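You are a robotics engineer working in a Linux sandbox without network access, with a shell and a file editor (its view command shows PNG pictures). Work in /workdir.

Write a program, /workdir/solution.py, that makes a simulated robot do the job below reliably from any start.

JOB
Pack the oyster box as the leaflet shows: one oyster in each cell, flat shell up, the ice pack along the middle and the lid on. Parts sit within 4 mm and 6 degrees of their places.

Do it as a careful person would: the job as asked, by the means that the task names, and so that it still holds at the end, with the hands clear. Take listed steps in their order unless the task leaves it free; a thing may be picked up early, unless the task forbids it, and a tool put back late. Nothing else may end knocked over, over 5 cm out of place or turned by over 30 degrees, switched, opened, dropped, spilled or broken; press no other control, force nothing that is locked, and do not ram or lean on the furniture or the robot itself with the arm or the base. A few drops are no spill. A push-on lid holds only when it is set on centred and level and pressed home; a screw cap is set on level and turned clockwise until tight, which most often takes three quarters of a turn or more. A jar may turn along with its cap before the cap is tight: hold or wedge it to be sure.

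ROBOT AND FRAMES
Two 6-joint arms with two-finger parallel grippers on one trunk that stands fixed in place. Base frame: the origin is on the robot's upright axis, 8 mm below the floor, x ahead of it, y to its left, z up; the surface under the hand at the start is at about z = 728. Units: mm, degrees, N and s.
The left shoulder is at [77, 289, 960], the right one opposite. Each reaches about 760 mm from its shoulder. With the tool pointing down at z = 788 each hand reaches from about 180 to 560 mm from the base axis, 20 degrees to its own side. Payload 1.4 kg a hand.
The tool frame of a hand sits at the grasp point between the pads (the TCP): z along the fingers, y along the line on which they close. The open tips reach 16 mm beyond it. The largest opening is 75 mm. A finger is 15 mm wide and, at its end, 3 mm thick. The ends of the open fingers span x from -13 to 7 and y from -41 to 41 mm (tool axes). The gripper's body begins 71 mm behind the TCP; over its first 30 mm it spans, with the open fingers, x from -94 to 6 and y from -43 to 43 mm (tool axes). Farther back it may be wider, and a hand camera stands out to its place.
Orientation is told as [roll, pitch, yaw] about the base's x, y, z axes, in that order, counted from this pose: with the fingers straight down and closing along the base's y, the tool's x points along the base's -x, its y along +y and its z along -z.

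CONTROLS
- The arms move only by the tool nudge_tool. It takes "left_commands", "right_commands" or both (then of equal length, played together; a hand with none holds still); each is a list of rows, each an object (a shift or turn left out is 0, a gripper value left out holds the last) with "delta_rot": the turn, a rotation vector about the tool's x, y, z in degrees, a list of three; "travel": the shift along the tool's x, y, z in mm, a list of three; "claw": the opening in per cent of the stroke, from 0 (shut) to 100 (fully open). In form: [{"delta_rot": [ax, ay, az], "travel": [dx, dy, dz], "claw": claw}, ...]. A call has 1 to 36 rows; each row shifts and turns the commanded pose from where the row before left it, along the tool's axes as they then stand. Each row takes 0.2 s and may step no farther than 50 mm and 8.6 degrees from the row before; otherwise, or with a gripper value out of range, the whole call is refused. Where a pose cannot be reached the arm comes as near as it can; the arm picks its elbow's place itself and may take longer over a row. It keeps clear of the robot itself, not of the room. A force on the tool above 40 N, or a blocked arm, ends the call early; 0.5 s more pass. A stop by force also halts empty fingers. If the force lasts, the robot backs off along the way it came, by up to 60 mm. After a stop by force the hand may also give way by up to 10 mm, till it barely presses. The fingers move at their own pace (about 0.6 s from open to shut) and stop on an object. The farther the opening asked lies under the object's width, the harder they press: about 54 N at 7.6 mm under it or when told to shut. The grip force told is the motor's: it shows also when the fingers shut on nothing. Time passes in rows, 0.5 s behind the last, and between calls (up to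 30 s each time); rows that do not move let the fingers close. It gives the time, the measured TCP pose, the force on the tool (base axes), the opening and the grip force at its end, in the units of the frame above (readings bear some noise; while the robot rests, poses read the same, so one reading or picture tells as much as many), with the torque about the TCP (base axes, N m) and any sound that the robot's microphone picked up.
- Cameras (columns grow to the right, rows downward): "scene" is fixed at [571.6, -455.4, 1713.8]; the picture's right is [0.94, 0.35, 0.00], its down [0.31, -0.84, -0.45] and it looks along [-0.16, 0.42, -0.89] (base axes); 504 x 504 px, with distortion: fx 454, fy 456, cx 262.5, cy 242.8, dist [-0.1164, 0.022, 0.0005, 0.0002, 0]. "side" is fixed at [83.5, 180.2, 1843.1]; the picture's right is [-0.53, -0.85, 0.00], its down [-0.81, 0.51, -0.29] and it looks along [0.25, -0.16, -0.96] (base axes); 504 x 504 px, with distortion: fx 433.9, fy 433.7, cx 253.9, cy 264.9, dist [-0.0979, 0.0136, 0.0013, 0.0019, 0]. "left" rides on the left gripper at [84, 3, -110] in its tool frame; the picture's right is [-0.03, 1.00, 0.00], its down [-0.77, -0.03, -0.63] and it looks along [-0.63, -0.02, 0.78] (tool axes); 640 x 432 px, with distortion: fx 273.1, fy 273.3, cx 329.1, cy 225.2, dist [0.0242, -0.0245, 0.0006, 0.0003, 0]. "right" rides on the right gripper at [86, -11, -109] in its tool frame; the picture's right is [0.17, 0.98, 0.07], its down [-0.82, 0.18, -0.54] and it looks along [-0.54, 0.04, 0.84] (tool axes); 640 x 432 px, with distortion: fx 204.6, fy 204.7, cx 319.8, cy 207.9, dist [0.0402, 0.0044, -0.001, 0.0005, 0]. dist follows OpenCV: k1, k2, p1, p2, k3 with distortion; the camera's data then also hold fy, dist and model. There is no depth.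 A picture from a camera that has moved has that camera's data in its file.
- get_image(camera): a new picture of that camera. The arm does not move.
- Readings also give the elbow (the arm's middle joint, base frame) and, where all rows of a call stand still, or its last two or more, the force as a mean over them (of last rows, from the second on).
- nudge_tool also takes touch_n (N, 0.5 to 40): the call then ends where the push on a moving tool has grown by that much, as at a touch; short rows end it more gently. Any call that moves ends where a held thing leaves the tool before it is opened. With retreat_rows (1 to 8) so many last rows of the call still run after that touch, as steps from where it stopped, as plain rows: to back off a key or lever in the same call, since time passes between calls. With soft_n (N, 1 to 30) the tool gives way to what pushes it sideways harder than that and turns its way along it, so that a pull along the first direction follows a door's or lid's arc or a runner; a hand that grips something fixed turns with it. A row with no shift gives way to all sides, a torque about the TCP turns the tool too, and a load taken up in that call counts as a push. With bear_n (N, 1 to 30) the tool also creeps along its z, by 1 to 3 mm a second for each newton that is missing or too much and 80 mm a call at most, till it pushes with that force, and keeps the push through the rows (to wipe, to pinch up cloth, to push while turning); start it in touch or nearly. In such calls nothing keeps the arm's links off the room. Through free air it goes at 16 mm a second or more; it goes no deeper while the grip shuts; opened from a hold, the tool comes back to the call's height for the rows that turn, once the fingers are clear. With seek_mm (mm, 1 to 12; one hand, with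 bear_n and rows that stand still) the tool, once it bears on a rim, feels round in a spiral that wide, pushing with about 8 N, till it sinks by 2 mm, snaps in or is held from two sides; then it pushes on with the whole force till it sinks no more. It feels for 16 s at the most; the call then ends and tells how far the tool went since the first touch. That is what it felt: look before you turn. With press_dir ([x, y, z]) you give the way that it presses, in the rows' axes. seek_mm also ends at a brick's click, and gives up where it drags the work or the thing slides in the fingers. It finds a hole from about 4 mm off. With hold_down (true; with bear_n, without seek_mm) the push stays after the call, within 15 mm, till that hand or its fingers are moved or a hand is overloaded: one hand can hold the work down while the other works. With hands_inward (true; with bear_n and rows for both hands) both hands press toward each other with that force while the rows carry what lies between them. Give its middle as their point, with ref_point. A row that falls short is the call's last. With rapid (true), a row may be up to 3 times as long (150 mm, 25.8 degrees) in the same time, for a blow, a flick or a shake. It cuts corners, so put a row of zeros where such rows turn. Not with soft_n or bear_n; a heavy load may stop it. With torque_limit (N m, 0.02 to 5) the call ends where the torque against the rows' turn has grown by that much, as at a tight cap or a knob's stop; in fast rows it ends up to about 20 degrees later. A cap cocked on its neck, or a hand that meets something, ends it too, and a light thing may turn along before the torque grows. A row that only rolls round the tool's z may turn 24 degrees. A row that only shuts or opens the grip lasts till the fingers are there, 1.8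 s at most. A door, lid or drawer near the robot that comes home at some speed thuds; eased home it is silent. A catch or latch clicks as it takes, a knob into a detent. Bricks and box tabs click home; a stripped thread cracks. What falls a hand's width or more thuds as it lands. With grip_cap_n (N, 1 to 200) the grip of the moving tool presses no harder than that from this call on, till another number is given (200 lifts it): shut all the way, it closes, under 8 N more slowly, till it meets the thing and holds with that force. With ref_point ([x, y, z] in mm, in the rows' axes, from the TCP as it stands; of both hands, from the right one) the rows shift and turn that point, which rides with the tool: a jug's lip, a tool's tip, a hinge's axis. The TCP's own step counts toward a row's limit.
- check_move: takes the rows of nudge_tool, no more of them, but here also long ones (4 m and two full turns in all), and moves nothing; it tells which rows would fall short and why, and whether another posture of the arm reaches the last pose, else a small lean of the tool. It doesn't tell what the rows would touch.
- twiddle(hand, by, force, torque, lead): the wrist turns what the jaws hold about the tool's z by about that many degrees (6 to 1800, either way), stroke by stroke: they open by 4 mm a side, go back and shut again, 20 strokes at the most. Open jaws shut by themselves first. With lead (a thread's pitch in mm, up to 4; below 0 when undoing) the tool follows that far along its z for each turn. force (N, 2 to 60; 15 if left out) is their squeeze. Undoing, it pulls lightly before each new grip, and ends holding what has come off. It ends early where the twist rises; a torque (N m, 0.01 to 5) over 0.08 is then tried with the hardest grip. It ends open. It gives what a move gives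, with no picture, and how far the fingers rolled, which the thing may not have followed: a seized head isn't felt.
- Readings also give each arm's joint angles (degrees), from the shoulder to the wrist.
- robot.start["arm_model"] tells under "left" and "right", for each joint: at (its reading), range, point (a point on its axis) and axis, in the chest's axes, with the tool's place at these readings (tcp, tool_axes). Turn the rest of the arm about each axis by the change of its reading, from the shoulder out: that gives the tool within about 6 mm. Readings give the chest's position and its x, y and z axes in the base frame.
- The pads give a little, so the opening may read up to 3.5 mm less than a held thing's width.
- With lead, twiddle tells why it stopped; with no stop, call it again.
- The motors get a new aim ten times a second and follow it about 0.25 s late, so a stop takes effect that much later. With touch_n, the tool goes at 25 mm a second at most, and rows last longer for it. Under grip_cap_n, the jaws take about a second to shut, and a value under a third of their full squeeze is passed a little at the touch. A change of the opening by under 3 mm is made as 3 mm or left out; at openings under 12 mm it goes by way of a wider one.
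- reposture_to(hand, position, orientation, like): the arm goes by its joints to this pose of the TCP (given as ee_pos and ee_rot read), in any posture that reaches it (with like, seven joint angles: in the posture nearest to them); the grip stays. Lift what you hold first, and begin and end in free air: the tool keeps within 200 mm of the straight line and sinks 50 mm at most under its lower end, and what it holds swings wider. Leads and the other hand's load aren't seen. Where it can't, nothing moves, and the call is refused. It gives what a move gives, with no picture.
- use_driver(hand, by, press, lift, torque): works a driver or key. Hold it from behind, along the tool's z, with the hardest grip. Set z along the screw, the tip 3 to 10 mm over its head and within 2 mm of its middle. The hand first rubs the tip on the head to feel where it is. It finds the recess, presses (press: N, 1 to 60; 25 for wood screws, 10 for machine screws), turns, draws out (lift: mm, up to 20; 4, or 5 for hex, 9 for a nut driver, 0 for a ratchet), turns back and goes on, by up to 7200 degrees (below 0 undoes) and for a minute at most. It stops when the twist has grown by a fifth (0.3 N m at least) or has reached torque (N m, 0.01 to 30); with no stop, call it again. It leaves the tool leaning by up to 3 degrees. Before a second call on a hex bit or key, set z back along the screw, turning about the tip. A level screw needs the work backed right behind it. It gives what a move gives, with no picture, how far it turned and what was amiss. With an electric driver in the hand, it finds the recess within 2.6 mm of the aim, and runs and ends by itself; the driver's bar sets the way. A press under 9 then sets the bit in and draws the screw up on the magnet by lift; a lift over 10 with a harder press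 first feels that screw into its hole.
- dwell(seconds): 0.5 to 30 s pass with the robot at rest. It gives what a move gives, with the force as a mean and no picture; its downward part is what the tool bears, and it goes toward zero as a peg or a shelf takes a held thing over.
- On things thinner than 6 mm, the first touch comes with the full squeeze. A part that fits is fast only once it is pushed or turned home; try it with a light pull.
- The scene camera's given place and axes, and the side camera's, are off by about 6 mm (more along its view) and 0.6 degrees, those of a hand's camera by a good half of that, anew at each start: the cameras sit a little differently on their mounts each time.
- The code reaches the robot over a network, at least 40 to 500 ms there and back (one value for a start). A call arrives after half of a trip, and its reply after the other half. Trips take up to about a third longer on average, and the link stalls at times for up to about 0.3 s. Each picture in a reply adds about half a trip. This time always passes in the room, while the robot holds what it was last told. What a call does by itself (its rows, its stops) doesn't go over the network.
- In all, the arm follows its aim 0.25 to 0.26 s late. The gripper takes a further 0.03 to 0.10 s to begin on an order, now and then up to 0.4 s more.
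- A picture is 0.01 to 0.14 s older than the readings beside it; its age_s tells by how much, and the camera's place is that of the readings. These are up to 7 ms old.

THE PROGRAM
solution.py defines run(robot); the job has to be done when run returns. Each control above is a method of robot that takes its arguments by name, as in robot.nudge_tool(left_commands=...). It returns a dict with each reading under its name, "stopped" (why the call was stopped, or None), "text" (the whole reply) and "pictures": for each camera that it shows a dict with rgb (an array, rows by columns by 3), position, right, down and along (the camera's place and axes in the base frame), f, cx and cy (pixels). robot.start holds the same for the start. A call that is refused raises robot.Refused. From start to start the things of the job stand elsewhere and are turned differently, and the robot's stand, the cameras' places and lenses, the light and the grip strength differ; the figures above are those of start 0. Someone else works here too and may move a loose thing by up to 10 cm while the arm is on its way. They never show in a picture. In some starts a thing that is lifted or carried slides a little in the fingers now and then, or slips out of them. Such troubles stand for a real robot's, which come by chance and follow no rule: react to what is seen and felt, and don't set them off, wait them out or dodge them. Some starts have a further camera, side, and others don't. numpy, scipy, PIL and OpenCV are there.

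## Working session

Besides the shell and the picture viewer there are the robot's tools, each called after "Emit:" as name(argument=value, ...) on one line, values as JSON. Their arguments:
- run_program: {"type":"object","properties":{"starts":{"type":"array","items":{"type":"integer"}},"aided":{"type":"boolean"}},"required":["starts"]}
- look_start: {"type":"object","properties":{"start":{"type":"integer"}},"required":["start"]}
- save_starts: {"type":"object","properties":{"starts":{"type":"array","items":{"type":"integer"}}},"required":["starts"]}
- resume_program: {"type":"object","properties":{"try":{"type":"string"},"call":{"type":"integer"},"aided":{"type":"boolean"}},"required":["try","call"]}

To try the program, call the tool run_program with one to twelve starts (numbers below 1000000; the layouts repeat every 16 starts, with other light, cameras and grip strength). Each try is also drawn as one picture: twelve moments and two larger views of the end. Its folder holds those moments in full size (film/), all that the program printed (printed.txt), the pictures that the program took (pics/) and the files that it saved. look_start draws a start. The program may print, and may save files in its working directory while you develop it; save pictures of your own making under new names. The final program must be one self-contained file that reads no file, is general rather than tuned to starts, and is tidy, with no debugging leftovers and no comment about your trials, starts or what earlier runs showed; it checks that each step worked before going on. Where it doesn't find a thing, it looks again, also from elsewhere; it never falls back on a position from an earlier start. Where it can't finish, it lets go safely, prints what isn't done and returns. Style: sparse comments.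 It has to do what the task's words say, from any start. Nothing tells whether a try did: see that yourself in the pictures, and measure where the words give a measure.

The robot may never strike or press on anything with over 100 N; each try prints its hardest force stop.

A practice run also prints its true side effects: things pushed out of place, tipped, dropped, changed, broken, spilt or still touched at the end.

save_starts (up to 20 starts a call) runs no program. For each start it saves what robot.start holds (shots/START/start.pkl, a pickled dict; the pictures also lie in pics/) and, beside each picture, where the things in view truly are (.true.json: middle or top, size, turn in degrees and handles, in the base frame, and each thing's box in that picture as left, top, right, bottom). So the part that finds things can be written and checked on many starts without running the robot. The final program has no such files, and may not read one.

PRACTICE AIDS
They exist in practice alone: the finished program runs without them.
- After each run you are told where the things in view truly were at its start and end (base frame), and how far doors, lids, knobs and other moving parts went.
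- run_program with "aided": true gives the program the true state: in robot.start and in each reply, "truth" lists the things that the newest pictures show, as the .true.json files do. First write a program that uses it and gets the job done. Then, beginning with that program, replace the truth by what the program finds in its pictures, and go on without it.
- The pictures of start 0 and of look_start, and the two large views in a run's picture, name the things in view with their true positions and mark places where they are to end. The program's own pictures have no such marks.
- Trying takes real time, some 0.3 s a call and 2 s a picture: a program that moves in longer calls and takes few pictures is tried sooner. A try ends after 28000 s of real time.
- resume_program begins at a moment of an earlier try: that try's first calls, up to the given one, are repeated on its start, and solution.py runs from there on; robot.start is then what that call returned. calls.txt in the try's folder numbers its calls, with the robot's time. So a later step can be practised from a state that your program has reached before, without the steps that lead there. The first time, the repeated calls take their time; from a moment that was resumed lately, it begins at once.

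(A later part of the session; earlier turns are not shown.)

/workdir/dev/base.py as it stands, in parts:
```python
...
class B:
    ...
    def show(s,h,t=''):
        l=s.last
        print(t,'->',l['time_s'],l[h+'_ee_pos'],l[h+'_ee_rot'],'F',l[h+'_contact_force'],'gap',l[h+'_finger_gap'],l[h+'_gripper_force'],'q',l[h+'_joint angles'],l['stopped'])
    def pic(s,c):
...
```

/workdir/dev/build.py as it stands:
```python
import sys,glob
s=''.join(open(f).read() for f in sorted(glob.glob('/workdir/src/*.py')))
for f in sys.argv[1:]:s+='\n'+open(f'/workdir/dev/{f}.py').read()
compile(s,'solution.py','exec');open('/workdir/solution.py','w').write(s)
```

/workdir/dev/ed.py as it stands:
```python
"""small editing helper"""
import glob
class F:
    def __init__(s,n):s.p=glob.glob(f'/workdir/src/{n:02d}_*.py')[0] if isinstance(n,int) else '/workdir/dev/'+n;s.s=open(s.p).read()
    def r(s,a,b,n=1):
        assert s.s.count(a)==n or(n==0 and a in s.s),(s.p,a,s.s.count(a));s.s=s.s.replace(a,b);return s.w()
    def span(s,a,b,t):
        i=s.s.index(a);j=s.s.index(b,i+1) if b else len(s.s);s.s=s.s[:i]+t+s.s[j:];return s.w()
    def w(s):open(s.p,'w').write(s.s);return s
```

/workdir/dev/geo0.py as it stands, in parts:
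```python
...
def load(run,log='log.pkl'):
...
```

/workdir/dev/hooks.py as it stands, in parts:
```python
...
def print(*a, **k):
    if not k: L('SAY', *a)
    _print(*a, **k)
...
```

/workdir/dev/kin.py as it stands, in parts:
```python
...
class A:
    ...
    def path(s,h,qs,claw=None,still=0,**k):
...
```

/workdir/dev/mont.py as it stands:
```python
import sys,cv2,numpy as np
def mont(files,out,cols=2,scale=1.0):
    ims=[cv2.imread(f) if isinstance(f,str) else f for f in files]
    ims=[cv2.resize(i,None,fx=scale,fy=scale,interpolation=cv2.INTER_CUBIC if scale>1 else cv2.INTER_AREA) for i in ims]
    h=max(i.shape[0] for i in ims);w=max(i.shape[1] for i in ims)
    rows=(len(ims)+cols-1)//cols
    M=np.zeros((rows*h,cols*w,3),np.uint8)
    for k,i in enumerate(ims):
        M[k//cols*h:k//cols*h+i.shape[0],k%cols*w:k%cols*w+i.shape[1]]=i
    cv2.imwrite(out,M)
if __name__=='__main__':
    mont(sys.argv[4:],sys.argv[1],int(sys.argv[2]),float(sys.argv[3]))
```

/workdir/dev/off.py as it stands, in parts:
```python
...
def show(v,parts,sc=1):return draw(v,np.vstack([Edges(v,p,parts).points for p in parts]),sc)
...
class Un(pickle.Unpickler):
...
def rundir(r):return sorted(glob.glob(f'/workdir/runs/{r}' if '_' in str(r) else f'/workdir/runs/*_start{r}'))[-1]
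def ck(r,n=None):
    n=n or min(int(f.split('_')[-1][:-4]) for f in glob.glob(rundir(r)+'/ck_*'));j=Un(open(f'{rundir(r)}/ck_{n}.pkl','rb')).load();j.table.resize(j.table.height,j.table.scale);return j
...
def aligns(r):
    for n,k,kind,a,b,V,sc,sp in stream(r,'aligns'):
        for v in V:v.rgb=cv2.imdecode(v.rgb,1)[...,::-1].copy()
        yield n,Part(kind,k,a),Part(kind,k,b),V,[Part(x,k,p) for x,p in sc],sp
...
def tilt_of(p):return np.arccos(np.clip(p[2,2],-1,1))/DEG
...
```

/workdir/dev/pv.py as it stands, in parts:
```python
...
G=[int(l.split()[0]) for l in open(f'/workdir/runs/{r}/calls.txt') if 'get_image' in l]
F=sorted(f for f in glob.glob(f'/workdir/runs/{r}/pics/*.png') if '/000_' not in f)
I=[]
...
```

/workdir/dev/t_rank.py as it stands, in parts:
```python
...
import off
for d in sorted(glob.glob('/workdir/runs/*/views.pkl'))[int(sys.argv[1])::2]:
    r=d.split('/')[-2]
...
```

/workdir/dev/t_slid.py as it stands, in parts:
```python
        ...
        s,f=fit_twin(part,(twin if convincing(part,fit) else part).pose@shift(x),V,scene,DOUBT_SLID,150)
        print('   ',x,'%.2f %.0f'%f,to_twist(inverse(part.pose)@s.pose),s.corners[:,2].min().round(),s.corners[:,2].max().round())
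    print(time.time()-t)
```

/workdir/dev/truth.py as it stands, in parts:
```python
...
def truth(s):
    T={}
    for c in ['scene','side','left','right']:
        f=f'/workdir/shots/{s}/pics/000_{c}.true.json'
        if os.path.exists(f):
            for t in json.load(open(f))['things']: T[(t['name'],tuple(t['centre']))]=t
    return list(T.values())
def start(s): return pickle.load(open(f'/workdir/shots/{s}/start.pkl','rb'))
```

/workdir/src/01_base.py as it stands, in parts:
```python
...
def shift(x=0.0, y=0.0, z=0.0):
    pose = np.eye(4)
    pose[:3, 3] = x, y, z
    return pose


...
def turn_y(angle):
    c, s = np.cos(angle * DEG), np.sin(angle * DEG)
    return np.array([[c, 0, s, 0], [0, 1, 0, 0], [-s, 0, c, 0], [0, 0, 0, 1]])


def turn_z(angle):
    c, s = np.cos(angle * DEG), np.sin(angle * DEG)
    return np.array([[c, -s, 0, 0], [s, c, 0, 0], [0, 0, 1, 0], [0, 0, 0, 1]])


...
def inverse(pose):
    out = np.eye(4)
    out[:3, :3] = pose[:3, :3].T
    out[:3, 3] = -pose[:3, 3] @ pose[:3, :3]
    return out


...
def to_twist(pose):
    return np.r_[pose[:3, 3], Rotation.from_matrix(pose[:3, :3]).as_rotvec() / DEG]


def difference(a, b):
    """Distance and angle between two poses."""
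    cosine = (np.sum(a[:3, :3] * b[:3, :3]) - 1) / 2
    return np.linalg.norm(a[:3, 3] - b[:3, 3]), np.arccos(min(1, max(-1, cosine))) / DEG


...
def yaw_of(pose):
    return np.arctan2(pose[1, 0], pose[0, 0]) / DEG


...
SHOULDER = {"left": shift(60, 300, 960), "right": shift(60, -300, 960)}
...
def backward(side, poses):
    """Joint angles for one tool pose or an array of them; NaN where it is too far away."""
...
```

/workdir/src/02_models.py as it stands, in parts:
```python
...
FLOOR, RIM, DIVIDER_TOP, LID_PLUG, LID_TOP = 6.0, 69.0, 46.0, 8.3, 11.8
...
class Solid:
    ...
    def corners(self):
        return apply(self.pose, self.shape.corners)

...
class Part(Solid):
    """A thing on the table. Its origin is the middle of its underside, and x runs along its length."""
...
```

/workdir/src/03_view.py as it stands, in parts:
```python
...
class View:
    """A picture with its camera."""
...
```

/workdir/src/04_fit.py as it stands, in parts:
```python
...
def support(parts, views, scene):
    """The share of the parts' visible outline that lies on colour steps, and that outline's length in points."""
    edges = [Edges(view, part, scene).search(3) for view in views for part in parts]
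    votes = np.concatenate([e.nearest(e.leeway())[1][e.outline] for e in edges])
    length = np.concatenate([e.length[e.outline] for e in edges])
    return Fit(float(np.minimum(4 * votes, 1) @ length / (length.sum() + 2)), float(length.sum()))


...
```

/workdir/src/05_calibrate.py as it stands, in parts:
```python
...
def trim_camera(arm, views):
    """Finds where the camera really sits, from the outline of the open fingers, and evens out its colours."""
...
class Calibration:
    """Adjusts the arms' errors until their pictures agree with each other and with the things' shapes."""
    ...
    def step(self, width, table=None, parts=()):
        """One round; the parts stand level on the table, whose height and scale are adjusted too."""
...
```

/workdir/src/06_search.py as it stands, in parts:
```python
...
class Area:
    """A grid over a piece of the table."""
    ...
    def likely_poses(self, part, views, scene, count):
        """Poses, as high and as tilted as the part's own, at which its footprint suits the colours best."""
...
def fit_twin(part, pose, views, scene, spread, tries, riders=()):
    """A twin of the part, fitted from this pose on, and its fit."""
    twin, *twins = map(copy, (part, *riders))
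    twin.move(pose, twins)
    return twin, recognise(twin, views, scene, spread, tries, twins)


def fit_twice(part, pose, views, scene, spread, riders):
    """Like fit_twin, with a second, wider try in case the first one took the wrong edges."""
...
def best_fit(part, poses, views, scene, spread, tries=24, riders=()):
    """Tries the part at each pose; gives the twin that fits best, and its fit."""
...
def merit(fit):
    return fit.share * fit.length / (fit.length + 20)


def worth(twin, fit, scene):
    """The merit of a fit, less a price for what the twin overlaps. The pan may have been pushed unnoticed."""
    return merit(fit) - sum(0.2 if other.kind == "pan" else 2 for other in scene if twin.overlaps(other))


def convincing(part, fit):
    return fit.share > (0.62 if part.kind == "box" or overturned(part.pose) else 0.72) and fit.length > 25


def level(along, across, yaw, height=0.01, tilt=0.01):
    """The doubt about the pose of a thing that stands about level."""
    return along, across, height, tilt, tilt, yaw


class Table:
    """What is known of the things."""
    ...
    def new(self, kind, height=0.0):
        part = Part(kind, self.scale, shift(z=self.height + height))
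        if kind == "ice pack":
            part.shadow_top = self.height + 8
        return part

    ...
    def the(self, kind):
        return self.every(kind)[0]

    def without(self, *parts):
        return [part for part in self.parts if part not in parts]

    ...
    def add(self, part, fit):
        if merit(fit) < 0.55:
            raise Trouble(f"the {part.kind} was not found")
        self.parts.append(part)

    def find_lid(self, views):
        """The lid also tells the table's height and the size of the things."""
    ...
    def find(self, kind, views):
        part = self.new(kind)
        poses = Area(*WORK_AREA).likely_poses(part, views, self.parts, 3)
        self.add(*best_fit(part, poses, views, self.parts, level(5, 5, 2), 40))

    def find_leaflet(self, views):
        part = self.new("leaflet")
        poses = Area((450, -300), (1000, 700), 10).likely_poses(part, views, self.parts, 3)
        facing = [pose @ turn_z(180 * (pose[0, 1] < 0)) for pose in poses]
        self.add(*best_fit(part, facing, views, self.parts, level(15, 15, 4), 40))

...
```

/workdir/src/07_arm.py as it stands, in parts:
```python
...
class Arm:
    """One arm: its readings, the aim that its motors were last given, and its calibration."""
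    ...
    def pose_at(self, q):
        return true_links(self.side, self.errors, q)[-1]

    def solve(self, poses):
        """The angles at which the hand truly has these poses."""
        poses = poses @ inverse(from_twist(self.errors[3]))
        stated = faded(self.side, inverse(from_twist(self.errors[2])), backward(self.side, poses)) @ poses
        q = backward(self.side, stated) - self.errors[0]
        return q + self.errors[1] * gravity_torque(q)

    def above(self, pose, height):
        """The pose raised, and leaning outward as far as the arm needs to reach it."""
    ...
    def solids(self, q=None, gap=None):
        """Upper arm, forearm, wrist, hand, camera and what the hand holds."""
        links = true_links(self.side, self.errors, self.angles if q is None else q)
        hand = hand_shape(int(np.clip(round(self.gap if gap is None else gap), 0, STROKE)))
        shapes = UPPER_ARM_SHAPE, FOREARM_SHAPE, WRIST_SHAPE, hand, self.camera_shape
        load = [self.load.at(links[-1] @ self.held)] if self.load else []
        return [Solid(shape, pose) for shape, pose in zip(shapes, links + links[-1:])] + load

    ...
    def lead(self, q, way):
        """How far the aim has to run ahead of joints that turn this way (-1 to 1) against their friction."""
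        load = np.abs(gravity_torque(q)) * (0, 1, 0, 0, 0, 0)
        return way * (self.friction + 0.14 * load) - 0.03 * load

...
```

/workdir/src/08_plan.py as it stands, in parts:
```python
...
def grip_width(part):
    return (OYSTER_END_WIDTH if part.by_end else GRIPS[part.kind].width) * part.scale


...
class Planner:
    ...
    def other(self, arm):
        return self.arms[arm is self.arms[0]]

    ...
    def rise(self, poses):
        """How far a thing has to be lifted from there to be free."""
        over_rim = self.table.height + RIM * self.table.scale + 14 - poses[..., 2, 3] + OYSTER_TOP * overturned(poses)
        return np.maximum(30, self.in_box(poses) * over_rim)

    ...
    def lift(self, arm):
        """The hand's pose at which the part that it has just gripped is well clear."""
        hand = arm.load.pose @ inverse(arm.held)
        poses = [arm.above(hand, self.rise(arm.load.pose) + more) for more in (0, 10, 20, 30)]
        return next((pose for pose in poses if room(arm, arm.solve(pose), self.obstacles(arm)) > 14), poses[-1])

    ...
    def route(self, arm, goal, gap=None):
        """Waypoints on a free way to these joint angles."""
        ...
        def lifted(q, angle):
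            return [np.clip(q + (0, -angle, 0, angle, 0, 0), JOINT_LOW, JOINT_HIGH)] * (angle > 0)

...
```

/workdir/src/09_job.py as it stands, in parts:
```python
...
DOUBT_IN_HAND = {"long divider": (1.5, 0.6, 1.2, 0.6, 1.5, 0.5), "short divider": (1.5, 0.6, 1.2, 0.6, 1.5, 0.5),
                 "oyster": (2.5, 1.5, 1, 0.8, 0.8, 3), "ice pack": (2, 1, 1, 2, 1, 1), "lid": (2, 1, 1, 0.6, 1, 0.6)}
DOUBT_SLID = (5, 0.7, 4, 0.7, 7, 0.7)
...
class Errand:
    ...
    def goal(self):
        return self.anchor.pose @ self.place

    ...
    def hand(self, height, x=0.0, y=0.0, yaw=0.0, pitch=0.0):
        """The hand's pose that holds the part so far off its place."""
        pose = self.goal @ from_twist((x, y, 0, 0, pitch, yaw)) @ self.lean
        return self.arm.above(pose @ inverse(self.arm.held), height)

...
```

```bash
cd /workdir; cat src/05_calibrate.py; cat dev/truth.py; sed -n 75,171p src/02_models.py
```

```text
# ---------------------------------------------------------------- calibrating the arms from their own pictures

def trim_camera(arm, views):
    """Finds where the camera really sits, from the outline of the open fingers, and evens out its colours."""
    lens = arm.lens
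    lens.rgb, lens.pose = np.median([view.rgb for view in views], 0), arm.stated_mount
    register(lens, [Part("fingers", 1.0, np.eye(4))], [], (2.3, 2.3, 4.4, 0.15, 0.15, 0.2), 80)
    pixels = np.vstack([view.rgb[:200:4, ::4].reshape(-1, 3) for view in views]) + 1.0
    white = np.median(pixels[(pixels.min(1) > 0.75 * pixels.max(1)) & (pixels[:, 1] > 100)], 0)
    blue = np.median(pixels[pixels[:, 2] > 1.45 * pixels[:, 0]], 0)
    arm.mount, arm.gains = lens.pose, np.diag(white[1] / white * (TABLE_GREEN - 8) / blue[1])
    lens.mask([Solid(hand_shape(STROKE), np.eye(4))], 3)
    for view in views:
        view.rgb, view.free = cv2.transform(view.rgb, arm.gains), lens.free


def matched_rays(views):
    """For each feature found in two views: their numbers and the ray to it in each."""
    sift = cv2.SIFT_create(contrastThreshold=0.02, enable_precise_upscale=True)
    features, matches = [], []
    for view in views:
        points, descriptors = sift.detectAndCompute(cv2.cvtColor(view.rgb, cv2.COLOR_RGB2GRAY), None)
        pixels = np.array([point.pt for point in points])
        usable = view.contains(pixels)
        descriptors = np.sqrt(descriptors / (descriptors.sum(1, keepdims=True) + 1e-6))
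        features.append((view.rays(pixels)[usable], descriptors[usable]))
    for i, j in itertools.combinations(range(len(views)), 2):
        similarity = features[i][1] @ features[j][1].T
        if min(similarity.shape) < 12 or np.linalg.norm(views[i].eye - views[j].eye) < 20:
            continue
        partner = similarity.argmax(1)
        second, first = np.sort(np.partition(similarity, -2)[:, -2:]).T
        good = (1 - first < 0.64 * (1 - second)) & (similarity.argmax(0)[partner] == np.arange(len(partner)))
        if good.sum() < 12:
            continue
        a, b = features[i][0][good], features[j][0][partner[good]]
        agree = cv2.findEssentialMat(a[:, :2] / a[:, 2:], b[:, :2] / b[:, 2:], np.eye(3), cv2.USAC_FAST, 0.99,
                                     PIXEL, 300)[1]
        if agree is not None and agree.sum() >= 12:
            agree = agree[:, 0] > 0
            matches.append((np.full(agree.sum(), i), np.full(agree.sum(), j), a[agree], b[agree]))
    return [np.concatenate(column) for column in zip(*matches)]


def feature_equations(views, matches, width):
    """Normal equations for the twists of the views that make matched rays meet."""
    i, j, a, b = matches
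    poses = np.array([view.pose for view in views])
    axes, baseline = poses[:, :3, :3], poses[j, :3, 3] - poses[i, :3, 3]
    a, b = np.einsum("nij,nj->ni", axes[i], a), np.einsum("nij,nj->ni", axes[j], b)
    size = PIXEL * np.sqrt(np.sum(np.cross(baseline, a) ** 2 + np.cross(baseline, b) ** 2, 1, keepdims=True))
    miss = np.sum(baseline * np.cross(a, b), 1, keepdims=True) / size
    by_place = np.cross(a, b) / size - miss * baseline / np.sum(baseline ** 2, 1, keepdims=True)
    blocks = ((i, -by_place), (i, np.cross(a, np.cross(b, baseline)) * DEG / size),
              (j, by_place), (j, np.cross(b, np.cross(baseline, a)) * DEG / size))
    weight = 0.5 / width / (1 + (miss / width) ** 2)
    values = weight * np.hstack([np.einsum("ni,nij->nj", block, axes[k]) for k, block in blocks])
    columns = np.c_[6 * i[:, None] + np.arange(6), 6 * j[:, None] + np.arange(6)]
    jacobian = csr_matrix((values.ravel(), columns.ravel(), 12 * np.arange(len(i) + 1)), (len(i), 6 * len(views)))
    return (jacobian.T @ jacobian).toarray(), -jacobian.T @ (weight * miss)[:, 0]


def balance_matrix():
    """Weighs errors by how far they move the hand in the middle of its reach, where the readings are nearly right."""
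    misses = [true_links("left", nudge, MID_POSTURE)[-1] - forward("left", MID_POSTURE)
              for nudge in 0.01 * np.eye(24).reshape(24, 4, 6)]
    rows = np.vstack([np.array(misses)[:, :3, 3].T * 100 / 1.2, (np.eye(24)[0] + np.eye(24)[17]) / 0.4])
    return rows.T @ rows


class Calibration:
    """Adjusts the arms' errors until their pictures agree with each other and with the things' shapes."""

    def __init__(self, arms, views):
        self.arms, self.views, self.matches = arms, views, matched_rays(views)
        self.wobble, self.balance = np.zeros((len(views), 6)), block_diag(*[balance_matrix()] * 2)
        self.place_views()

    def camera(self, k, errors):
        view = self.views[k]
        return true_links(view.arm.side, errors, view.q, view.lag)[-1] @ view.arm.mount @ from_twist(self.wobble[k])

    def place_views(self):
        for k, view in enumerate(self.views):
            view.pose = self.camera(k, view.arm.errors)

    def influence(self):
        """Twists of the views per unit of each arm's errors and of each view's own wobble."""
        by_errors = np.zeros((len(self.views), 6, 2, 24))
        for k, view in enumerate(self.views):
            for n, nudge in enumerate(0.01 * np.eye(24).reshape(24, 4, 6)):
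                m = inverse(view.pose) @ self.camera(k, view.arm.errors + nudge)
                by_errors[k, :, self.arms.index(view.arm), n] = 100 * np.r_[m[:3, 3], m[[2, 0, 1], [1, 2, 0]] / DEG]
        return np.c_[by_errors.reshape(-1, 48), np.eye(self.wobble.size)]

    def step(self, width, table=None, parts=()):
        """One round; the parts stand level on the table, whose height and scale are adjusted too."""
        count = self.wobble.size
        matrix, vector = edge_equations(self.views, parts, table.parts if parts else [], 1.5 * width)
        feature_matrix, feature_vector = feature_equations(self.views, self.matches, width)
        matrix[:count, :count] += feature_matrix
        vector[:count] += feature_vector
        shared = np.vstack([np.zeros((count, 2))] + [np.eye(7)[:, [2, 6]]] * len(parts))
        influence = np.c_[block_diag(self.influence(), *[np.eye(7)[:, [0, 1, 5]]] * len(parts)), shared]
        loose = np.zeros(3 * len(parts) + 2)
        now = np.r_[np.ravel([arm.errors - ERROR_MEAN for arm in self.arms]), self.wobble.ravel(), loose]
        spread = np.r_[np.ravel([ERROR_SPREAD] * 2), np.tile(np.repeat([0.3, 0.06], 3), len(self.views)), loose + 20]
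        matrix, vector = influence.T @ matrix @ influence + np.diag(spread ** -2), influence.T @ vector - now / spread ** 2
        matrix[:48, :48] += self.balance
        vector[:48] -= self.balance @ np.ravel([arm.errors for arm in self.arms])
        change = np.linalg.solve(matrix, vector)
        for arm, errors in zip(self.arms, change[:48].reshape(2, 4, 6)):
            arm.errors = arm.errors + errors
        self.wobble += change[48:48 + count].reshape(-1, 6)
        self.place_views()
        for part, (x, y, yaw) in zip(parts, change[48 + count:-2].reshape(-1, 3)):
            part.pose = part.pose @ shift(x, y) @ turn_z(yaw)
        if parts:
            table.resize(table.height + change[-2], table.scale * (1 + change[-1] / 100))
import json,os,pickle
def truth(s):
    T={}
    for c in ['scene','side','left','right']:
        f=f'/workdir/shots/{s}/pics/000_{c}.true.json'
        if os.path.exists(f):
            for t in json.load(open(f))['things']: T[(t['name'],tuple(t['centre']))]=t
    return list(T.values())
def start(s): return pickle.load(open(f'/workdir/shots/{s}/start.pkl','rb'))
    """The pose of an overturned oyster in the frame of one that lies properly."""
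    return shift(z=OYSTER_TOP * scale) @ turn_x(180)


def on_side(scale, side):
    return shift(z=19.5 * scale) @ turn_x(-55 * side) @ turn_z(10 * side) @ shift(z=-OYSTER_TOP / 2 * scale)


def oyster_pieces():
    angles = np.arange(16) * np.pi / 8
    x, y = 41.3 * np.cos(angles), 24.8 * np.sin(angles) * (1 - 0.3 * np.cos(angles))
    rings = (0, 0.4), (8, 0.8), (OYSTER_RIM, 1), (OYSTER_TOP + 0.025 * x, 0.7)
    return [np.vstack([np.c_[x * size + 0.7, y * size - 0.1, z + 0 * x] for z, size in rings])]


PIECES = {
    "fingers": finger_pieces(STROKE),
    "box": box_pieces(),
    "long divider": [cuboid(122, 2, (0, 20)), cuboid(38.5, 2, (0, 40))] + mirrored([cuboid((43.5, 122), 2, (0, 40))], 0),
    "short divider": [cuboid(101, 2, (20, 40))] + mirrored([cuboid((2.5, 101), 2, (0, 40))], 0),
    "block": [cuboid(99.6, 46.8, (0, BLOCK_PLATE))]
             + mirrored([cuboid((67, 83), y, (BLOCK_PLATE, BLOCK_TOP)) for y in ((3, 32.6), (38.6, 46.8))], 0, 1),
    "dividers": [cuboid(105, 42, (0, 36))],
    "oyster": oyster_pieces(),
    "ice pack": [np.vstack([cuboid(82.5, 24.5, (2.5, 15.5)), cuboid(80, 27, (2.5, 15.5)), cuboid(80, 24.5, (0, 18))])],
    "lid": [cuboid(122, 101, (0, LID_PLUG)), cuboid(129, 108, (LID_PLUG, LID_TOP)), cuboid(59.5, 7.7, (LID_TOP, 28.7))],
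    "leaflet": [prism([(-110, 0), (110, 0), (68, 248)], 210)[:, [1, 0, 2]]],
}


def pan_pieces(x, y):
    return mirrored([cuboid((x - 8, x), y, (0, PAN_RIM))], 0) + mirrored([cuboid(x, (y - 8, y), (0, PAN_RIM))], 1)


@lru_cache(None)
def thing_shape(kind, scale):
    return Shape([piece * scale for piece in PIECES[kind]], {"leaflet": 10, "fingers": 2}.get(kind, 4))


class Solid:
    def __init__(self, shape, pose, berth=0.0):
        self.shape, self.pose, self.berth = shape, pose, berth

    @property
    def middle(self):
        return apply(self.pose, self.shape.middle)

    @property
    def corners(self):
        return apply(self.pose, self.shape.corners)

    def clearance(self, other, enough=30.0):
        """Roughly the distance between two solids; negative where they overlap."""
        least = enough
        if np.linalg.norm(self.middle - other.middle) < self.shape.radius + other.shape.radius + enough:
            for a, b in ((self, other), (other, self)):
                points = apply(inverse(b.pose) @ a.pose, a.shape.surface)
                points = points[np.all((points > b.shape.low - enough) & (points < b.shape.high + enough), 1)]
                if len(points):
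                    least = min(least, b.shape.distance(points).min())
        return least

    def overlaps(self, other):
        return self.clearance(other) < -4 or self.shape is other.shape and np.linalg.norm(self.middle - other.middle) < 15


class Part(Solid):
    """A thing on the table. Its origin is the middle of its underside, and x runs along its length."""

    def __init__(self, kind, scale, pose=None):
        super().__init__(None, pose)
        self.kind, self.pattern, self.shadow_top = kind, None, -np.inf
        self.failed_grasps, self.by_end, self.drift = (), False, np.zeros(3)
        self.resize(scale)

    @property
    def aspect(self):
        return "overturned oyster" if self.kind == "oyster" and overturned(self.pose) else self.kind

    def resize(self, scale):
        self.scale = scale
        if self.kind in PIECES:
            self.shape = thing_shape(self.kind, 1.0 if self.kind == "leaflet" else round(scale, 3))

    def move(self, pose, riders=()):
        change = pose @ inverse(self.pose)
        for each in (self, *riders):
            each.pose = from_twist(to_twist(change @ each.pose))

    def at(self, pose):
        twin = copy(self)
        twin.pose = pose
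        return twin


TRUNK = Solid(Shape([cuboid((-130, 160), 440, (790, 868)), rod((-50, 0, 868), (-50, 0, 1800), 40)]
                    + mirrored([rod((60, 300, 868), (60, 300, 990), 50)], 1), 25), np.eye(4))
```

```bash
cd /workdir/dev; export OMP_NUM_THREADS=1 OPENBLAS_NUM_THREADS=1; cat > t_leaf.py <<'E'
from off import *
import json
def first_views(r,s):
    st=start(s);arms=[Arm(types.SimpleNamespace(start=st),h) for h in SHOULDER];V=[]
    for f in sorted(glob.glob(rundir(r)+'/pics/*.png')):
        n,side=os.path.basename(f)[:-4].split('_')
        if side not in SHOULDER or int(n)==0 or len(V)==24:continue
        d=json.load(open(f[:-4]+'.json'));d['rgb']=cv2.imread(f)[...,::-1];v=View(d);a=arms[side=='right']
        v.q=backward(side,v.pose@inverse(a.stated_mount));v.arm=a;v.lag=a.lead(v.q,0);V.append(v)
    trim_camera(arms[0],V[:12]);trim_camera(arms[1],V[12:])
    table=Table();c=Calibration(arms,V)
    for w in (20,12,8,4,2,1,.7,.5,.5):c.step(w)
    table.find_lid(V)
    for kind in('box','ice pack',None):
        for w in(3,2,1.5,1):c.step(w,table,table.parts)
        if kind:table.find(kind,V)
    return table,V
if __name__=='__main__':
    table,V=first_views('044_start106',106)
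    for v in V:v.arm=None
    pickle.dump((table.height,table.scale,[(p.kind,p.pose) for p in table.parts],[v.__dict__ for v in V]),open('/tmp/leaf106.pkl','wb'))
    print([t for t in truth(106) if 'leaf' in t['name'] or 'card' in t['name']],{t['name'] for t in truth(106)})
    part=table.new('leaflet')
    for pose in Area((450,-300),(1000,700),10).likely_poses(part,V,table.parts,6):
        pose=pose@turn_z(180*(pose[0,1]<0))
        tw,f=fit_twin(part,pose,V,table.parts,level(15,15,4),40)
        t2,f2=fit_twice(part,pose,V,table.parts,level(15,15,4),())
        print(pose[:2,3],round(yaw_of(pose)),'->',tw.pose[:2,3],round(yaw_of(tw.pose)),'%.2f %.0f'%f,round(worth(tw,f,table.parts),2),'|',t2.pose[:2,3],round(yaw_of(t2.pose)),'%.2f %.0f'%f2)
    for r in sorted(glob.glob('/workdir/runs/*/views.pkl')):
        r=r.split('/')[-2]
        try:j=ck(r)
        except Exception as e:continue
        p=j.table.the('leaflet');print(r,int(r.split('start')[1])%16,p.pose[:2,3].round(),round(yaw_of(p.pose)),end=' ; ')
E
python3 t_leaf.py
```

```text
[] {'ice pan', 'oyster box', 'long divider', 'cupped oyster', 'ice pack', 'box lid', 'divider block', 'short divider'}
[880.  30.] -89 -> [855.81  36.  ] -86 0.47 282 0.44 | [837.1   35.67] -99 0.66 305
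[ 880. -100.] -89 -> [861.35 -93.42] -84 0.39 270 0.36 | [ 870.99 -102.94] -79 0.42 248
[800.  50.] -122 -> [818.07  64.26] -123 0.43 250 0.4 | [827.03  61.77] -124 0.46 246
[790. 170.] -20 -> [800.56 163.49] -14 0.47 320 -1.55 | [797.24 155.97] -14 0.45 315
[790. 580.] 0 -> [803.9  593.59] 1 0.27 283 -1.75 | [798.53 604.58] -2 0.27 274
[ 800. -130.] -31 -> [ 789.26 -126.25] -31 0.23 250 -1.79 | [ 805.49 -118.68] -35 0.25 241
017_start33 1 [829. 121.] -98 ; 017_start36 4 [805. 207.] -85 ; 017_start37 5 [633. 459.] -73 ; 017_start39 7 [777. 275.] -72 ; 017_start43 11 [904. 100.] -105 ; 017_start45 13 [676. 238.] -71 ; 018_start38 6 [743. 153.] -95 ; 018_start39 7 [777. 274.] -72 ; 018_start42 10 [835.  44.] -104 ; 018_start43 11 [903.  97.] -106 ; 019_start38 6 [743. 153.] -95 ; 019_start42 10 [835.  45.] -104 ; 020_start38 6 [743. 153.] -95 ; 020_start42 10 [835.  45.] -104 ; 020_start43 11 [904. 101.] -105 ; 020_start44 12 [664. 216.] -76 ; 020_start46 14 [764.  65.] -107 ; 020_start47 15 [611. 194.] -77 ; 021_start44 12 [671. 220.] -75 ; 021_start48 0 [724.  24.] -97 ; 021_start49 1 [837. 120.] -98 ; 021_start51 3 [646. 345.] -78 ; 021_start52 4 [810. 196.] -86 ; 022_start44 12 [671. 220.] -75 ; 022_start53 5 [627. 457.] -73 ; 022_start54 6 [742. 153.] -95 ; 022_start55 7 [765. 276.] -72 ; 022_start56 8 [716. 129.] -90 ; 022_start57 9 [620. 123.] -89 ; 022_start58 10 [838.  47.] -104 ; 023_start42 10 [838.  46.] -104 ; 023_start44 12 [671. 220.] -75 ; 023_start54 6 [742. 152.] -95 ; 023_start60 12 [671. 220.] -76 ; 023_start61 13 [671. 240.] -71 ; 023_start62 14 [769.  63.] -107 ; 025_start61 13 [671. 239.] -71 ; 025_start62 14 [769.  64.] -107 ; 025_start63 15 [607. 198.] -77 ; 025_start64 0 [724.  24.] -97 ; 025_start65 1 [836. 118.] -97 ; 025_start66 2 [818.  97.] -95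 ; 025_start67 3 [646. 344.] -78 ; 025_start68 4 [809. 196.] -86 ; 033_start76 12 [671. 221.] -75 ; 033_start78 14 [766.  66.] -106 ; 034_start44 12 [671. 220.] -75 ; 034_start49 1 [838. 120.] -98 ; 034_start62 14 [769.  64.] -107 ; 034_start76 12 [671. 221.] -75 ; 035_start76 12 [671. 221.] -75 ; 035_start78 14 [766.  66.] -106 ; 036_start78 14 [766.  66.] -106 ; 037_start79 15 [607. 199.] -77 ; 037_start80 0 [725.  23.] -97 ; 037_start81 1 [836. 118.] -98 ; 037_start82 2 [818.  95.] -96 ; 037_start83 3 [645. 344.] -78 ; 037_start84 4 [809. 195.] -86 ; 037_start85 5 [626. 456.] -73 ; 037_start86 6 [744. 154.] -95 ; 037_start87 7 [766. 276.] -72 ; 037_start88 8 [716. 129.] -90 ; 038_start64 0 [725.  24.] -97 ; 038_start66 2 [841.  10.] -93 ; 038_start79 15 [607. 199.] -77 ; 038_start84 4 [809. 196.] -85 ; 043_start89 9 [620. 124.] -89 ; 043_start97 1 [836. 118.] -97 ; 044_start100 4 [807. 196.] -85 ; 044_start101 5 [628. 457.] -73 ; 044_start107 11 [905. 100.] -106 ; 044_start109 13 [670. 239.] -71 ; 044_start110 14 [768.  63.] -107 ; 044_start113 1 [837. 118.] -98 ; 044_start99 3 [645. 345.] -79 ; x022_start42 10 [838.  46.] -104 ; 
```

```bash
cd /workdir/dev; export OMP_NUM_THREADS=1 OPENBLAS_NUM_THREADS=1; python3 - <<'E'
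from ed import F
F(6).r('''        facing = [pose @ turn_z(180 * (pose[0, 1] < 0)) for pose in poses]
        self.add(*best_fit(part, facing, views, self.parts, level(15, 15, 4), 40))
''','''        poses = [pose @ turn_z(180 * (pose[0, 1] < 0) + yaw) for pose in poses for yaw in (-14, 0, 14)]
        for doubt in 20, 15, 6:
            part, fit = best_fit(part, poses, views, self.parts, level(doubt, doubt, doubt / 4), 80)
            poses = [part.pose @ shift(step * doubt) for step in (-4, -2, 0, 2, 4)]
        self.add(part, fit)
''')
E
cat > t_leaf2.py <<'E'
from off import *
REF={0:(724,24,-97),1:(837,118,-98),2:(818,96,-95),3:(645,344,-78),4:(809,196,-86),5:(627,457,-73),6:(743,153,-95),7:(766,276,-72),8:(716,129,-90),9:(620,123,-89),10:(838,46,-104),11:(904,100,-106),12:(671,220,-75),13:(671,239,-71),14:(768,64,-107),15:(607,199,-77)}
def go(name,s,table,V):
    t=time.time();out=[]
    table.add=lambda p,f:out.append((p,f))
    table.find_leaflet(V);p,f=out[0]
    print(name,s%16,(np.r_[p.pose[:2,3],yaw_of(p.pose)]-REF[s%16]).round(),'%.2f'%merit(f),'%.0fs'%(time.time()-t),flush=True)
k=int(sys.argv[1])
if k==0:
    h,sc,parts,D=pickle.load(open('/tmp/leaf106.pkl','rb'));table=Table();table.height,table.scale=h,sc;table.parts=[Part(a,sc,p) for a,p in parts];V=[]
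    for d in D:v=View.__new__(View);v.__dict__.update(d);V.append(v)
    go('106',106,table,V)
seen={}
for r in sorted(glob.glob('/workdir/runs/0*/views.pkl')):
    r=r.split('/')[-2];seen[int(r.split('start')[1])]=r
for s,r in list(seen.items())[k::2]:
    if r<'021':continue
    j=ck(r);V=Un(open(rundir(r)+'/views.pkl','rb')).load()[:24]
    for v in V:v.rgb=cv2.imdecode(v.rgb,1)[...,::-1].copy()
    j.table.parts=j.table.parts[:3];go(r,s,j.table,V)
E
(python3 t_leaf2.py 0 > /tmp/l0.txt 2>&1 & python3 t_leaf2.py 1 > /tmp/l1.txt 2>&1; wait); paste /tmp/l0.txt /tmp/l1.txt
```

```text
106 10 [-2. -4. -1.] 0.81 3s	023_start42 10 [-0.  0. -0.] 0.81 3s
034_start44 12 [ 1.  0. -0.] 0.84 4s	021_start48 0 [1. 1. 0.] 0.81 3s
034_start49 1 [-0. -1. -0.] 0.77 3s	021_start51 3 [ 0.  1. -0.] 0.88 4s
021_start52 4 [ 1.  1. -0.] 0.79 3s	022_start53 5 [-1.  1.  0.] 0.81 3s
023_start54 6 [1. 1. 0.] 0.88 3s	022_start55 7 [-2.  2. -0.] 0.80 4s
022_start56 8 [1. 1. 0.] 0.84 4s	022_start57 9 [ 0.  2. -0.] 0.81 4s
022_start58 10 [0. 0. 0.] 0.81 4s	023_start60 12 [-0. -0. -1.] 0.91 4s
025_start61 13 [-0.  1. -0.] 0.80 4s	034_start62 14 [ 0.  0. -0.] 0.86 3s
025_start63 15 [ 1. -0.  0.] 0.87 3s	038_start64 0 [1. 0. 0.] 0.81 4s
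025_start65 1 [ 1. -2. -0.] 0.82 3s	038_start66 2 [ 24. -84.   2.] 0.77 3s
025_start67 3 [-0.  1. -0.] 0.81 4s	025_start68 4 [-0. -0.  0.] 0.78 4s
035_start76 12 [ 0.  1. -0.] 0.81 4s	036_start78 14 [-2.  2.  1.] 0.81 3s
038_start79 15 [ 0. -1.  0.] 0.79 4s	037_start80 0 [ 1. -0.  0.] 0.84 4s
037_start81 1 [-2.  1. -0.] 0.83 3s	037_start82 2 [ 0. -1. -0.] 0.84 3s
037_start83 3 [ 0. -1. -0.] 0.81 4s	038_start84 4 [-1.  1.  1.] 0.79 4s
037_start85 5 [-0. -0.  0.] 0.79 4s	037_start86 6 [ 2.  1. -0.] 0.84 4s
037_start87 7 [ 0.  0. -0.] 0.87 4s	037_start88 8 [1. 1. 0.] 0.85 4s
043_start89 9 [0. 2. 0.] 0.86 4s	043_start97 1 [-2.  1.  1.] 0.86 4s
044_start100 4 [-1.  1.  1.] 0.81 4s	044_start101 5 [ 2. -1.  0.] 0.75 4s
044_start107 11 [ 3. -0.  1.] 0.85 3s	044_start109 13 [-0.  1. -0.] 0.84 4s
044_start110 14 [-1. -0.  0.] 0.83 3s	044_start113 1 [ 0. -1.  0.] 0.85 3s
044_start99 3 [-1.  1. -0.] 0.85 4s	
```

```bash
cd /workdir/dev; export OMP_NUM_THREADS=1 OPENBLAS_NUM_THREADS=1; cat > /tmp/a.py <<'E'
import sys;sys.path.insert(0,'/workdir/dev')
from off import *
r='038_start66';j=ck(r);V=Un(open(rundir(r)+'/views.pkl','rb')).load()[:24]
for v in V:v.rgb=cv2.imdecode(v.rgb,1)[...,::-1].copy()
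p=j.table.the('leaflet');sc=j.table.parts[:3]
tw,f=fit_twin(p,shift(818,96,j.table.height)@turn_z(-95),V,sc,level(4,4,1),40);print(tw.pose[:2,3],f)
print(support([p],V,sc))
ims=[show(V[k],[p]+sc,0.7) for k in(4,5,8,13,17,21)]
cv2.imwrite('/workdir/v/a.png',np.vstack([np.hstack(ims[:3]),np.hstack(ims[3:])]))
E
python3 /tmp/a.py
```

```text
[819.65  98.71] Fit(share=0.24715151299052945, length=362.3763337918979)
Fit(share=0.8166861271664461, length=340.47794060202295)
```

View /workdir/v/a.png

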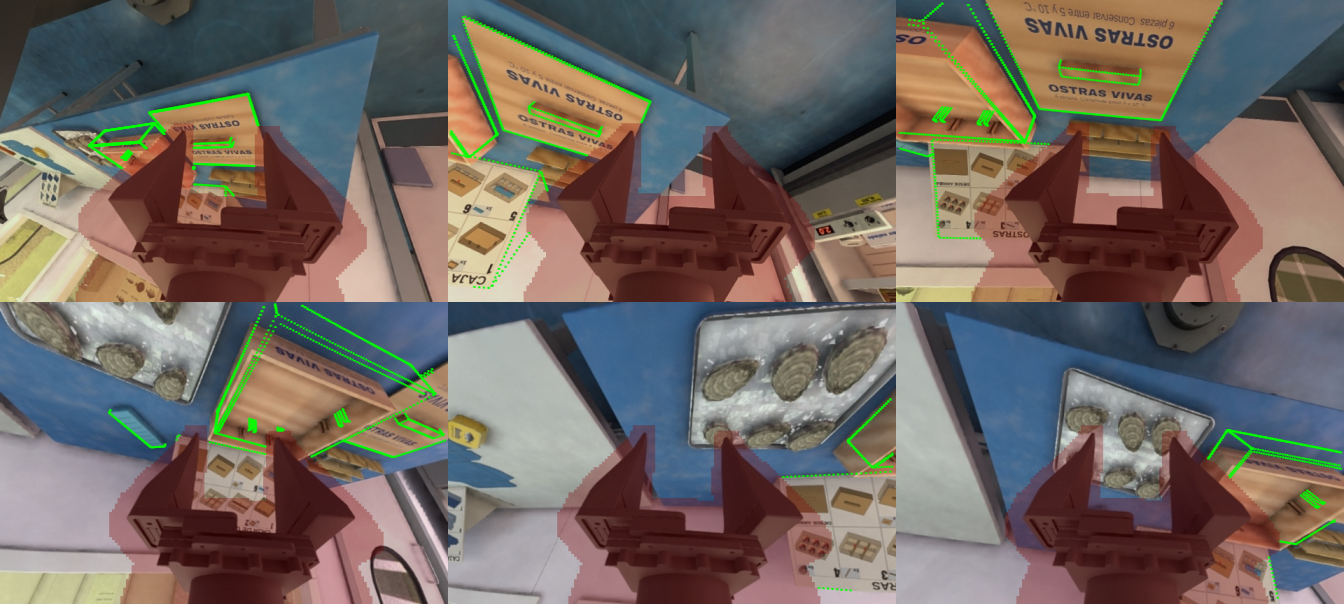

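```bash
cd /workdir/dev; export OMP_NUM_THREADS=1 OPENBLAS_NUM_THREADS=1; python3 - <<'E'
from ed import F
f=F(8)
f.r('''        drawn_in = np.r_[(start[0]''','''        def effort(q, angle):
            """A load is best carried well above the box's rim, since it may slide in the fingers."""
            lowest = arm.solids([q, *lifted(q, angle)][-1])[-1].corners[:, 2].min() if arm.load else np.inf
            return angle + 2 * max(0, self.table.height + RIM + 40 - lowest)

        lifts = sorted(itertools.product((0, 6, 14, 26), repeat=2), key=lambda pair: sum(map(effort, (start, goal), pair)))
        drawn_in = np.r_[(start[0]''')
f=F(8)
f.r('''ways_out, ([], [drawn_in], [arm.home]),
                sorted(itertools.product((0, 6, 14, 26), repeat=2), key=sum)):''','''ways_out, ([], [drawn_in], [arm.home]), lifts):''')
f=F(9)
f.span('''        scene = self.table.without(part)
        twin, fit = fit_twin(part, part.pose, views, scene, DOUBT_IN_HAND''','''        if convincing(part, fit):
            part.pose, arm.held''','''        twin, fit = fit_in_hand(part, views, self.table.without(part), reach)
''')
E
cat ed.py; grep -n -B8 -A8 "fit_in_hand" ../src/09_job.py
```

```text
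"""small editing helper"""
import glob
class F:
    def __init__(s,n):s.p=glob.glob(f'/workdir/src/{n:02d}_*.py')[0] if isinstance(n,int) else '/workdir/dev/'+n;s.s=open(s.p).read()
    def r(s,a,b,n=1):
        assert s.s.count(a)==n or(n==0 and a in s.s),(s.p,a,s.s.count(a));s.s=s.s.replace(a,b);return s.w()
    def span(s,a,b,t):
        i=s.s.index(a);j=s.s.index(b,i+1) if b else len(s.s);s.s=s.s[:i]+t+s.s[j:];return s.w()
    def w(s):open(s.p,'w').write(s.s);return s
183-    def inspect(self, errand, strict=True, reach=0):
184-        """Finds the held part, up to this reach along its length, and its place, as they stand to the hand."""
185-        part, arm = errand.part, errand.arm
186-        self.check_hold(arm)
187-        views = [self.picture(each) for each in (arm, errand.watcher) if each]
188-        part.pose = arm.pose @ arm.held
189-        if errand.anchor is not TRUNK:
190-            self.sight(errand.anchor, views)
191:        twin, fit = fit_in_hand(part, views, self.table.without(part), reach)
192-        if convincing(part, fit):
193-            part.pose, arm.held = twin.pose, inverse(arm.pose) @ twin.pose
194-        elif strict and fit.length > 25:
195-            raise Trouble(f"the {part.kind} is not in the fingers as it was")
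196-
197-    def locate(self, part):
198-        """Looks at a part, and for it if it is no longer there; tells whether it was found."""
199-        arms, views, riders = [arm for arm in self.arms if not arm.load], [], self.riders(part)
```

```bash
cd /workdir/dev; export OMP_NUM_THREADS=1 OPENBLAS_NUM_THREADS=1; python3 - <<'E'
from ed import F
F(9).r('''class Errand:
''','''def fit_in_hand(part, views, scene, reach):
    """Like fit_twin, for a held part that may have swung in the fingers, or slid up to this reach."""
    twin, fit = fit_twin(part, part.pose, views, scene, DOUBT_IN_HAND[part.kind], 40)
    sunk = [part.pose @ shift(z=-reach / 2) @ turn_y(pitch) for pitch in (-10, 10) if reach]
    while True:
        poses = [twin.pose] if convincing(part, fit) else [part.pose] + sunk
        slid, slid_fit = max((fit_twin(part, pose @ shift(x), views, scene, DOUBT_SLID, 150)
                              for pose in poses for x in range(-reach, reach + 1, 12)), key=lambda found: merit(found[1]))
        if slid_fit.share <= fit.share + (0.045 if "divider" in part.kind else 0.07):
            return twin, fit
        twin, fit = slid, slid_fit


class Errand:
''')
F(9).r('"""Finds the held part, up to this reach along its length, and its place, as they stand to the hand."""','"""Finds the held part and its place, as they stand to the hand."""')
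E
cat > t_slid.py <<'E'
from off import *
r='044_start107'
A={n:(a,b,V,sc) for n,a,b,V,sc,sp in aligns(r) if n in range(33,50)}
for c,cnext,n in((184,188,33),(194,198,36),(204,208,39),(214,218,42)):
    j=ck(r,c);j2=ck(r,cnext);e=j.errand;arm=e.arm;part=e.part
    n=[k for k in A if k>=n and A[k][0].kind=='box' and len(A[k][2])==2][0]
    V=A[n][2];scene=j2.table.without(j2.errand.part)
    part.pose=arm.pose@arm.held
    t=time.time();s,f=fit_in_hand(part,V,scene,24)
    print(c,'%.2f %.0f'%f,to_twist(inverse(part.pose)@s.pose),s.corners[:,2].min().round(),s.corners[:,2].max().round(),time.time()-t)
E
python3 t_slid.py; cat t_plan.py
```

```text
184 0.98 221 [ -6.67  -0.39 -16.65  -0.51  11.94  -0.33] 772.0 864.0 1.459930181503296
194 0.99 229 [ -6.4   -0.66 -14.8   -0.48  12.24  -0.11] 776.0 862.0 1.4080088138580322
204 0.99 220 [ -7.34  -0.41 -16.34  -0.66  11.59  -0.24] 777.0 856.0 1.3023147583007812
214 0.63 260 [ 1.27  1.31 -0.47 -0.68  2.29 -0.4 ] 808.0 857.0 1.0981321334838867
from off import *
def desc(g):
    z=g[:3,2];return 'x%.0f p%.0f r%.0f'%(apply(g,PAD)[0],np.arcsin(g[2,0])/DEG,np.arcsin(g[2,1])/DEG)
for s in map(int,sys.argv[1:]):
    C,tb=pickle.load(open(f'/tmp/G{s}.pkl','rb'));tb.resize(tb.height,tb.scale);tb.surely_top=np.vstack([p.corners for p in tb.parts]);pl=Planner(C.arms,tb);k=tb.scale;box=tb.the('box');t=time.time()
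    for a in C.arms:a.q=a.aim=a.home
    def go(p,places):
        goals=[box.pose@x for x in places]
        print(p.kind[:2],end=':')
        for n in range(4):
            l=pl.carry(p,goals)
            if not l or l.strain>6:
                S=pl.slides_into_reach(p)
                for m in S:print('slide',m.part.kind,desc(m.taking),(m.goal-m.part.pose)[:2,3],round(wrap(yaw_of(m.goal)-yaw_of(m.part.pose))),end=',');m.part.move(m.goal,tb.riders(m.part))
                if S:continue
                if not l:print('FAIL',end=' ');p.pose=goals[0];return
            X=l.goal;print(l.arm.side[0].upper(),desc(l.taking),end=',' if X[2,3]>tb.height+1 else 'T,');p.pose=X
            if pl.in_box(X):break
        print(end='| ')
    both=lambda x,y,z,w=0:[shift(x*k,y*k,z*k)@turn_z(w+a) for a in(0,180)]
    print(s,end=' ')
    l=pl.box_slide()
    if l:print('BOX',l.arm.side,desc(l.taking),(l.goal-l.part.pose)[:2,3],round(wrap(yaw_of(l.goal)-yaw_of(l.part.pose))),end=' | ');box.move(l.goal)
    go(tb.the('long'),both(0,0,FLOOR))
    for p,x in zip(tb.every('short'),(-41,41)):go(p,both(x,0,FLOOR,90))
    O=tb.every('oyster');tk,hd,base=all_grasps('oyster',k);S=pl.reach_costs(O[0],np.array([o.pose for o in O]),tk)+base;R=[]
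    for w in(90,-90):
        cells=np.array([shift(x*k,y*k,FLOOR*k)@turn_z(w) for x,y in CELLS]);E=pl.reach_costs(O[0],box.pose@cells,hd)
        c=np.minimum((S[:,None]+E).min((2,3)),8+(E+base).min((1,2)).clip(0,50));i,j=linear_sum_assignment(c);R.append((c[i,j].sum(),c[i,j],cells[j]))
    _,c,cells=min(R,key=lambda r:r[0])
    for i in np.argsort(c):go(O[i],[cells[i]])
    go(tb.the('ice pack'),both(0,0,DIVIDER_TOP));go(tb.the('lid'),both(0,0,RIM-LID_PLUG));print('t %.0f'%(time.time()-t),flush=True)
```

```bash
cd /workdir/dev; export OMP_NUM_THREADS=1 OPENBLAS_NUM_THREADS=1; python3 - <<'E'
from ed import F
F(8).r("RIM + 40 - lowest","RIM + 55 - lowest")
E
cat > t_route.py <<'E'
from off import *
for r in sys.argv[1:]:
    ns=sorted(int(f.split('_')[-1][:-4]) for f in glob.glob(rundir(r)+'/ck_*'))
    for a,b in zip(ns,ns[1:]):
        j=ck(r,a);k=ck(r,b);e=k.errand
        if not e or any(x.load for x in j.arms):continue
        part=j.table.parts[k.table.parts.index(e.part)]
        if difference(part.pose,e.origin)[0]>5:continue
        arm=j.arms[k.arms.index(e.arm)];o=j.planner.other(arm);o.q=o.aim=o.home
        arm.load,arm.held=part,inverse(e.holding);arm.reply=dict(arm.reply);arm.reply[arm.side+'_finger_gap']=grip_width(part)
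        arm.q=arm.aim=arm.solve(j.planner.lift(arm));goal=arm.solve(arm.above(e.goal@e.holding,j.planner.rise(e.goal)))
        t=time.time();W=j.planner.route(arm,goal);t=time.time()-t
        low=lambda q:arm.solids(q)[-1].corners[:,2].min()-j.table.height-RIM
        print(r,a,part.kind,[round(low(q)) for q in [arm.q]+W],'tilt',[round(tilt_of(arm.solids(q)[-1].pose)) for q in W],'mid',round(low((W[0]+W[-2])/2)) if len(W)>1 else '', 'xy',round(np.linalg.norm((arm.pose_at(W[-2])-arm.pose_at(goal))[:2,3])) if len(W)>1 else '',round(np.linalg.norm((arm.pose_at(W[0])-arm.pose)[:2,3])),'%.1fs'%t)
E
python3 t_route.py 037_start85 037_start80 037_start79
```

```text
037_start85 80 long divider [-32, 71, 75, 9] tilt [0, 1, 1] mid 83 xy 38 32 0.1s
037_start85 114 short divider [-31, 77, 81, 9] tilt [0, 1, 0] mid 89 xy 39 34 0.1s
037_start85 148 short divider [-31, 83, 83, 9] tilt [0, 0, 0] mid 96 xy 39 34 0.1s
037_start85 182 oyster [-29, 62, 73, 9] tilt [0, 0, 0] mid 74 xy 36 30 0.1s
037_start85 207 oyster [-29, 64, 85, 9] tilt [0, 0, 0] mid 78 xy 39 31 0.1s
037_start85 230 oyster [-29, 89, 82, 9] tilt [0, 1, 1] mid 104 xy 38 34 0.1s
037_start85 257 oyster [-29, 91, 70, 9] tilt [0, 0, 0] mid 109 xy 34 34 0.1s
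037_start85 281 oyster [9, 85, 86, 9] tilt [0, 0, 0] mid 85 xy 38 38 0.0s
037_start85 319 oyster [-29, 50, 64, -29] tilt [0, 0, 0] mid 58 xy 31 29 0.1s
037_start85 341 oyster [-29, 67, 73, 9] tilt [0, 0, 0] mid 78 xy 36 30 0.1s
037_start85 367 oyster [-29, 69, 59, -29] tilt [0, 0, 0] mid 65 xy 30 32 0.1s
037_start85 389 oyster [1, 90, 76, 9] tilt [0, 0, 0] mid 86 xy 36 37 0.1s
037_start85 434 ice pack [-39, 78, 75, 9] tilt [0, 0, 0] mid 95 xy 33 27 0.1s
037_start85 467 lid [-39, 140, 81, 17] tilt [13, 0, 0] mid 108 xy 38 196 0.2s
037_start80 80 long divider [-31, 83, 53, 15] tilt [0, 0, 0] mid 70 xy 16 36 0.1s
037_start80 115 short divider [-31, 87, 54, 15] tilt [0, 1, 1] mid 73 xy 15 32 0.1s
037_start80 147 short divider [-33, 87, 56, 15] tilt [7, 0, 0] mid 34 xy 15 32 0.1s
037_start79 80 long divider [-32, 75, 78, 10] tilt [0, 0, 0] mid 87 xy 35 29 0.1s
037_start79 112 short divider [-31, 84, 80, 10] tilt [0, 0, 0] mid 97 xy 36 31 0.1s
037_start79 153 short divider [-31, 81, 63, 10] tilt [0, 0, 0] mid 97 xy 34 31 0.1s
037_start79 245 short divider [-32, 77, 60, 10] tilt [0, 0, 0] mid 93 xy 33 30 0.1s
```

```bash
cd /workdir/dev; python3 build.py hooks x_1; python3 -m pyflakes ../solution.py 2>/dev/null | head
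```

```text
(no output)
```

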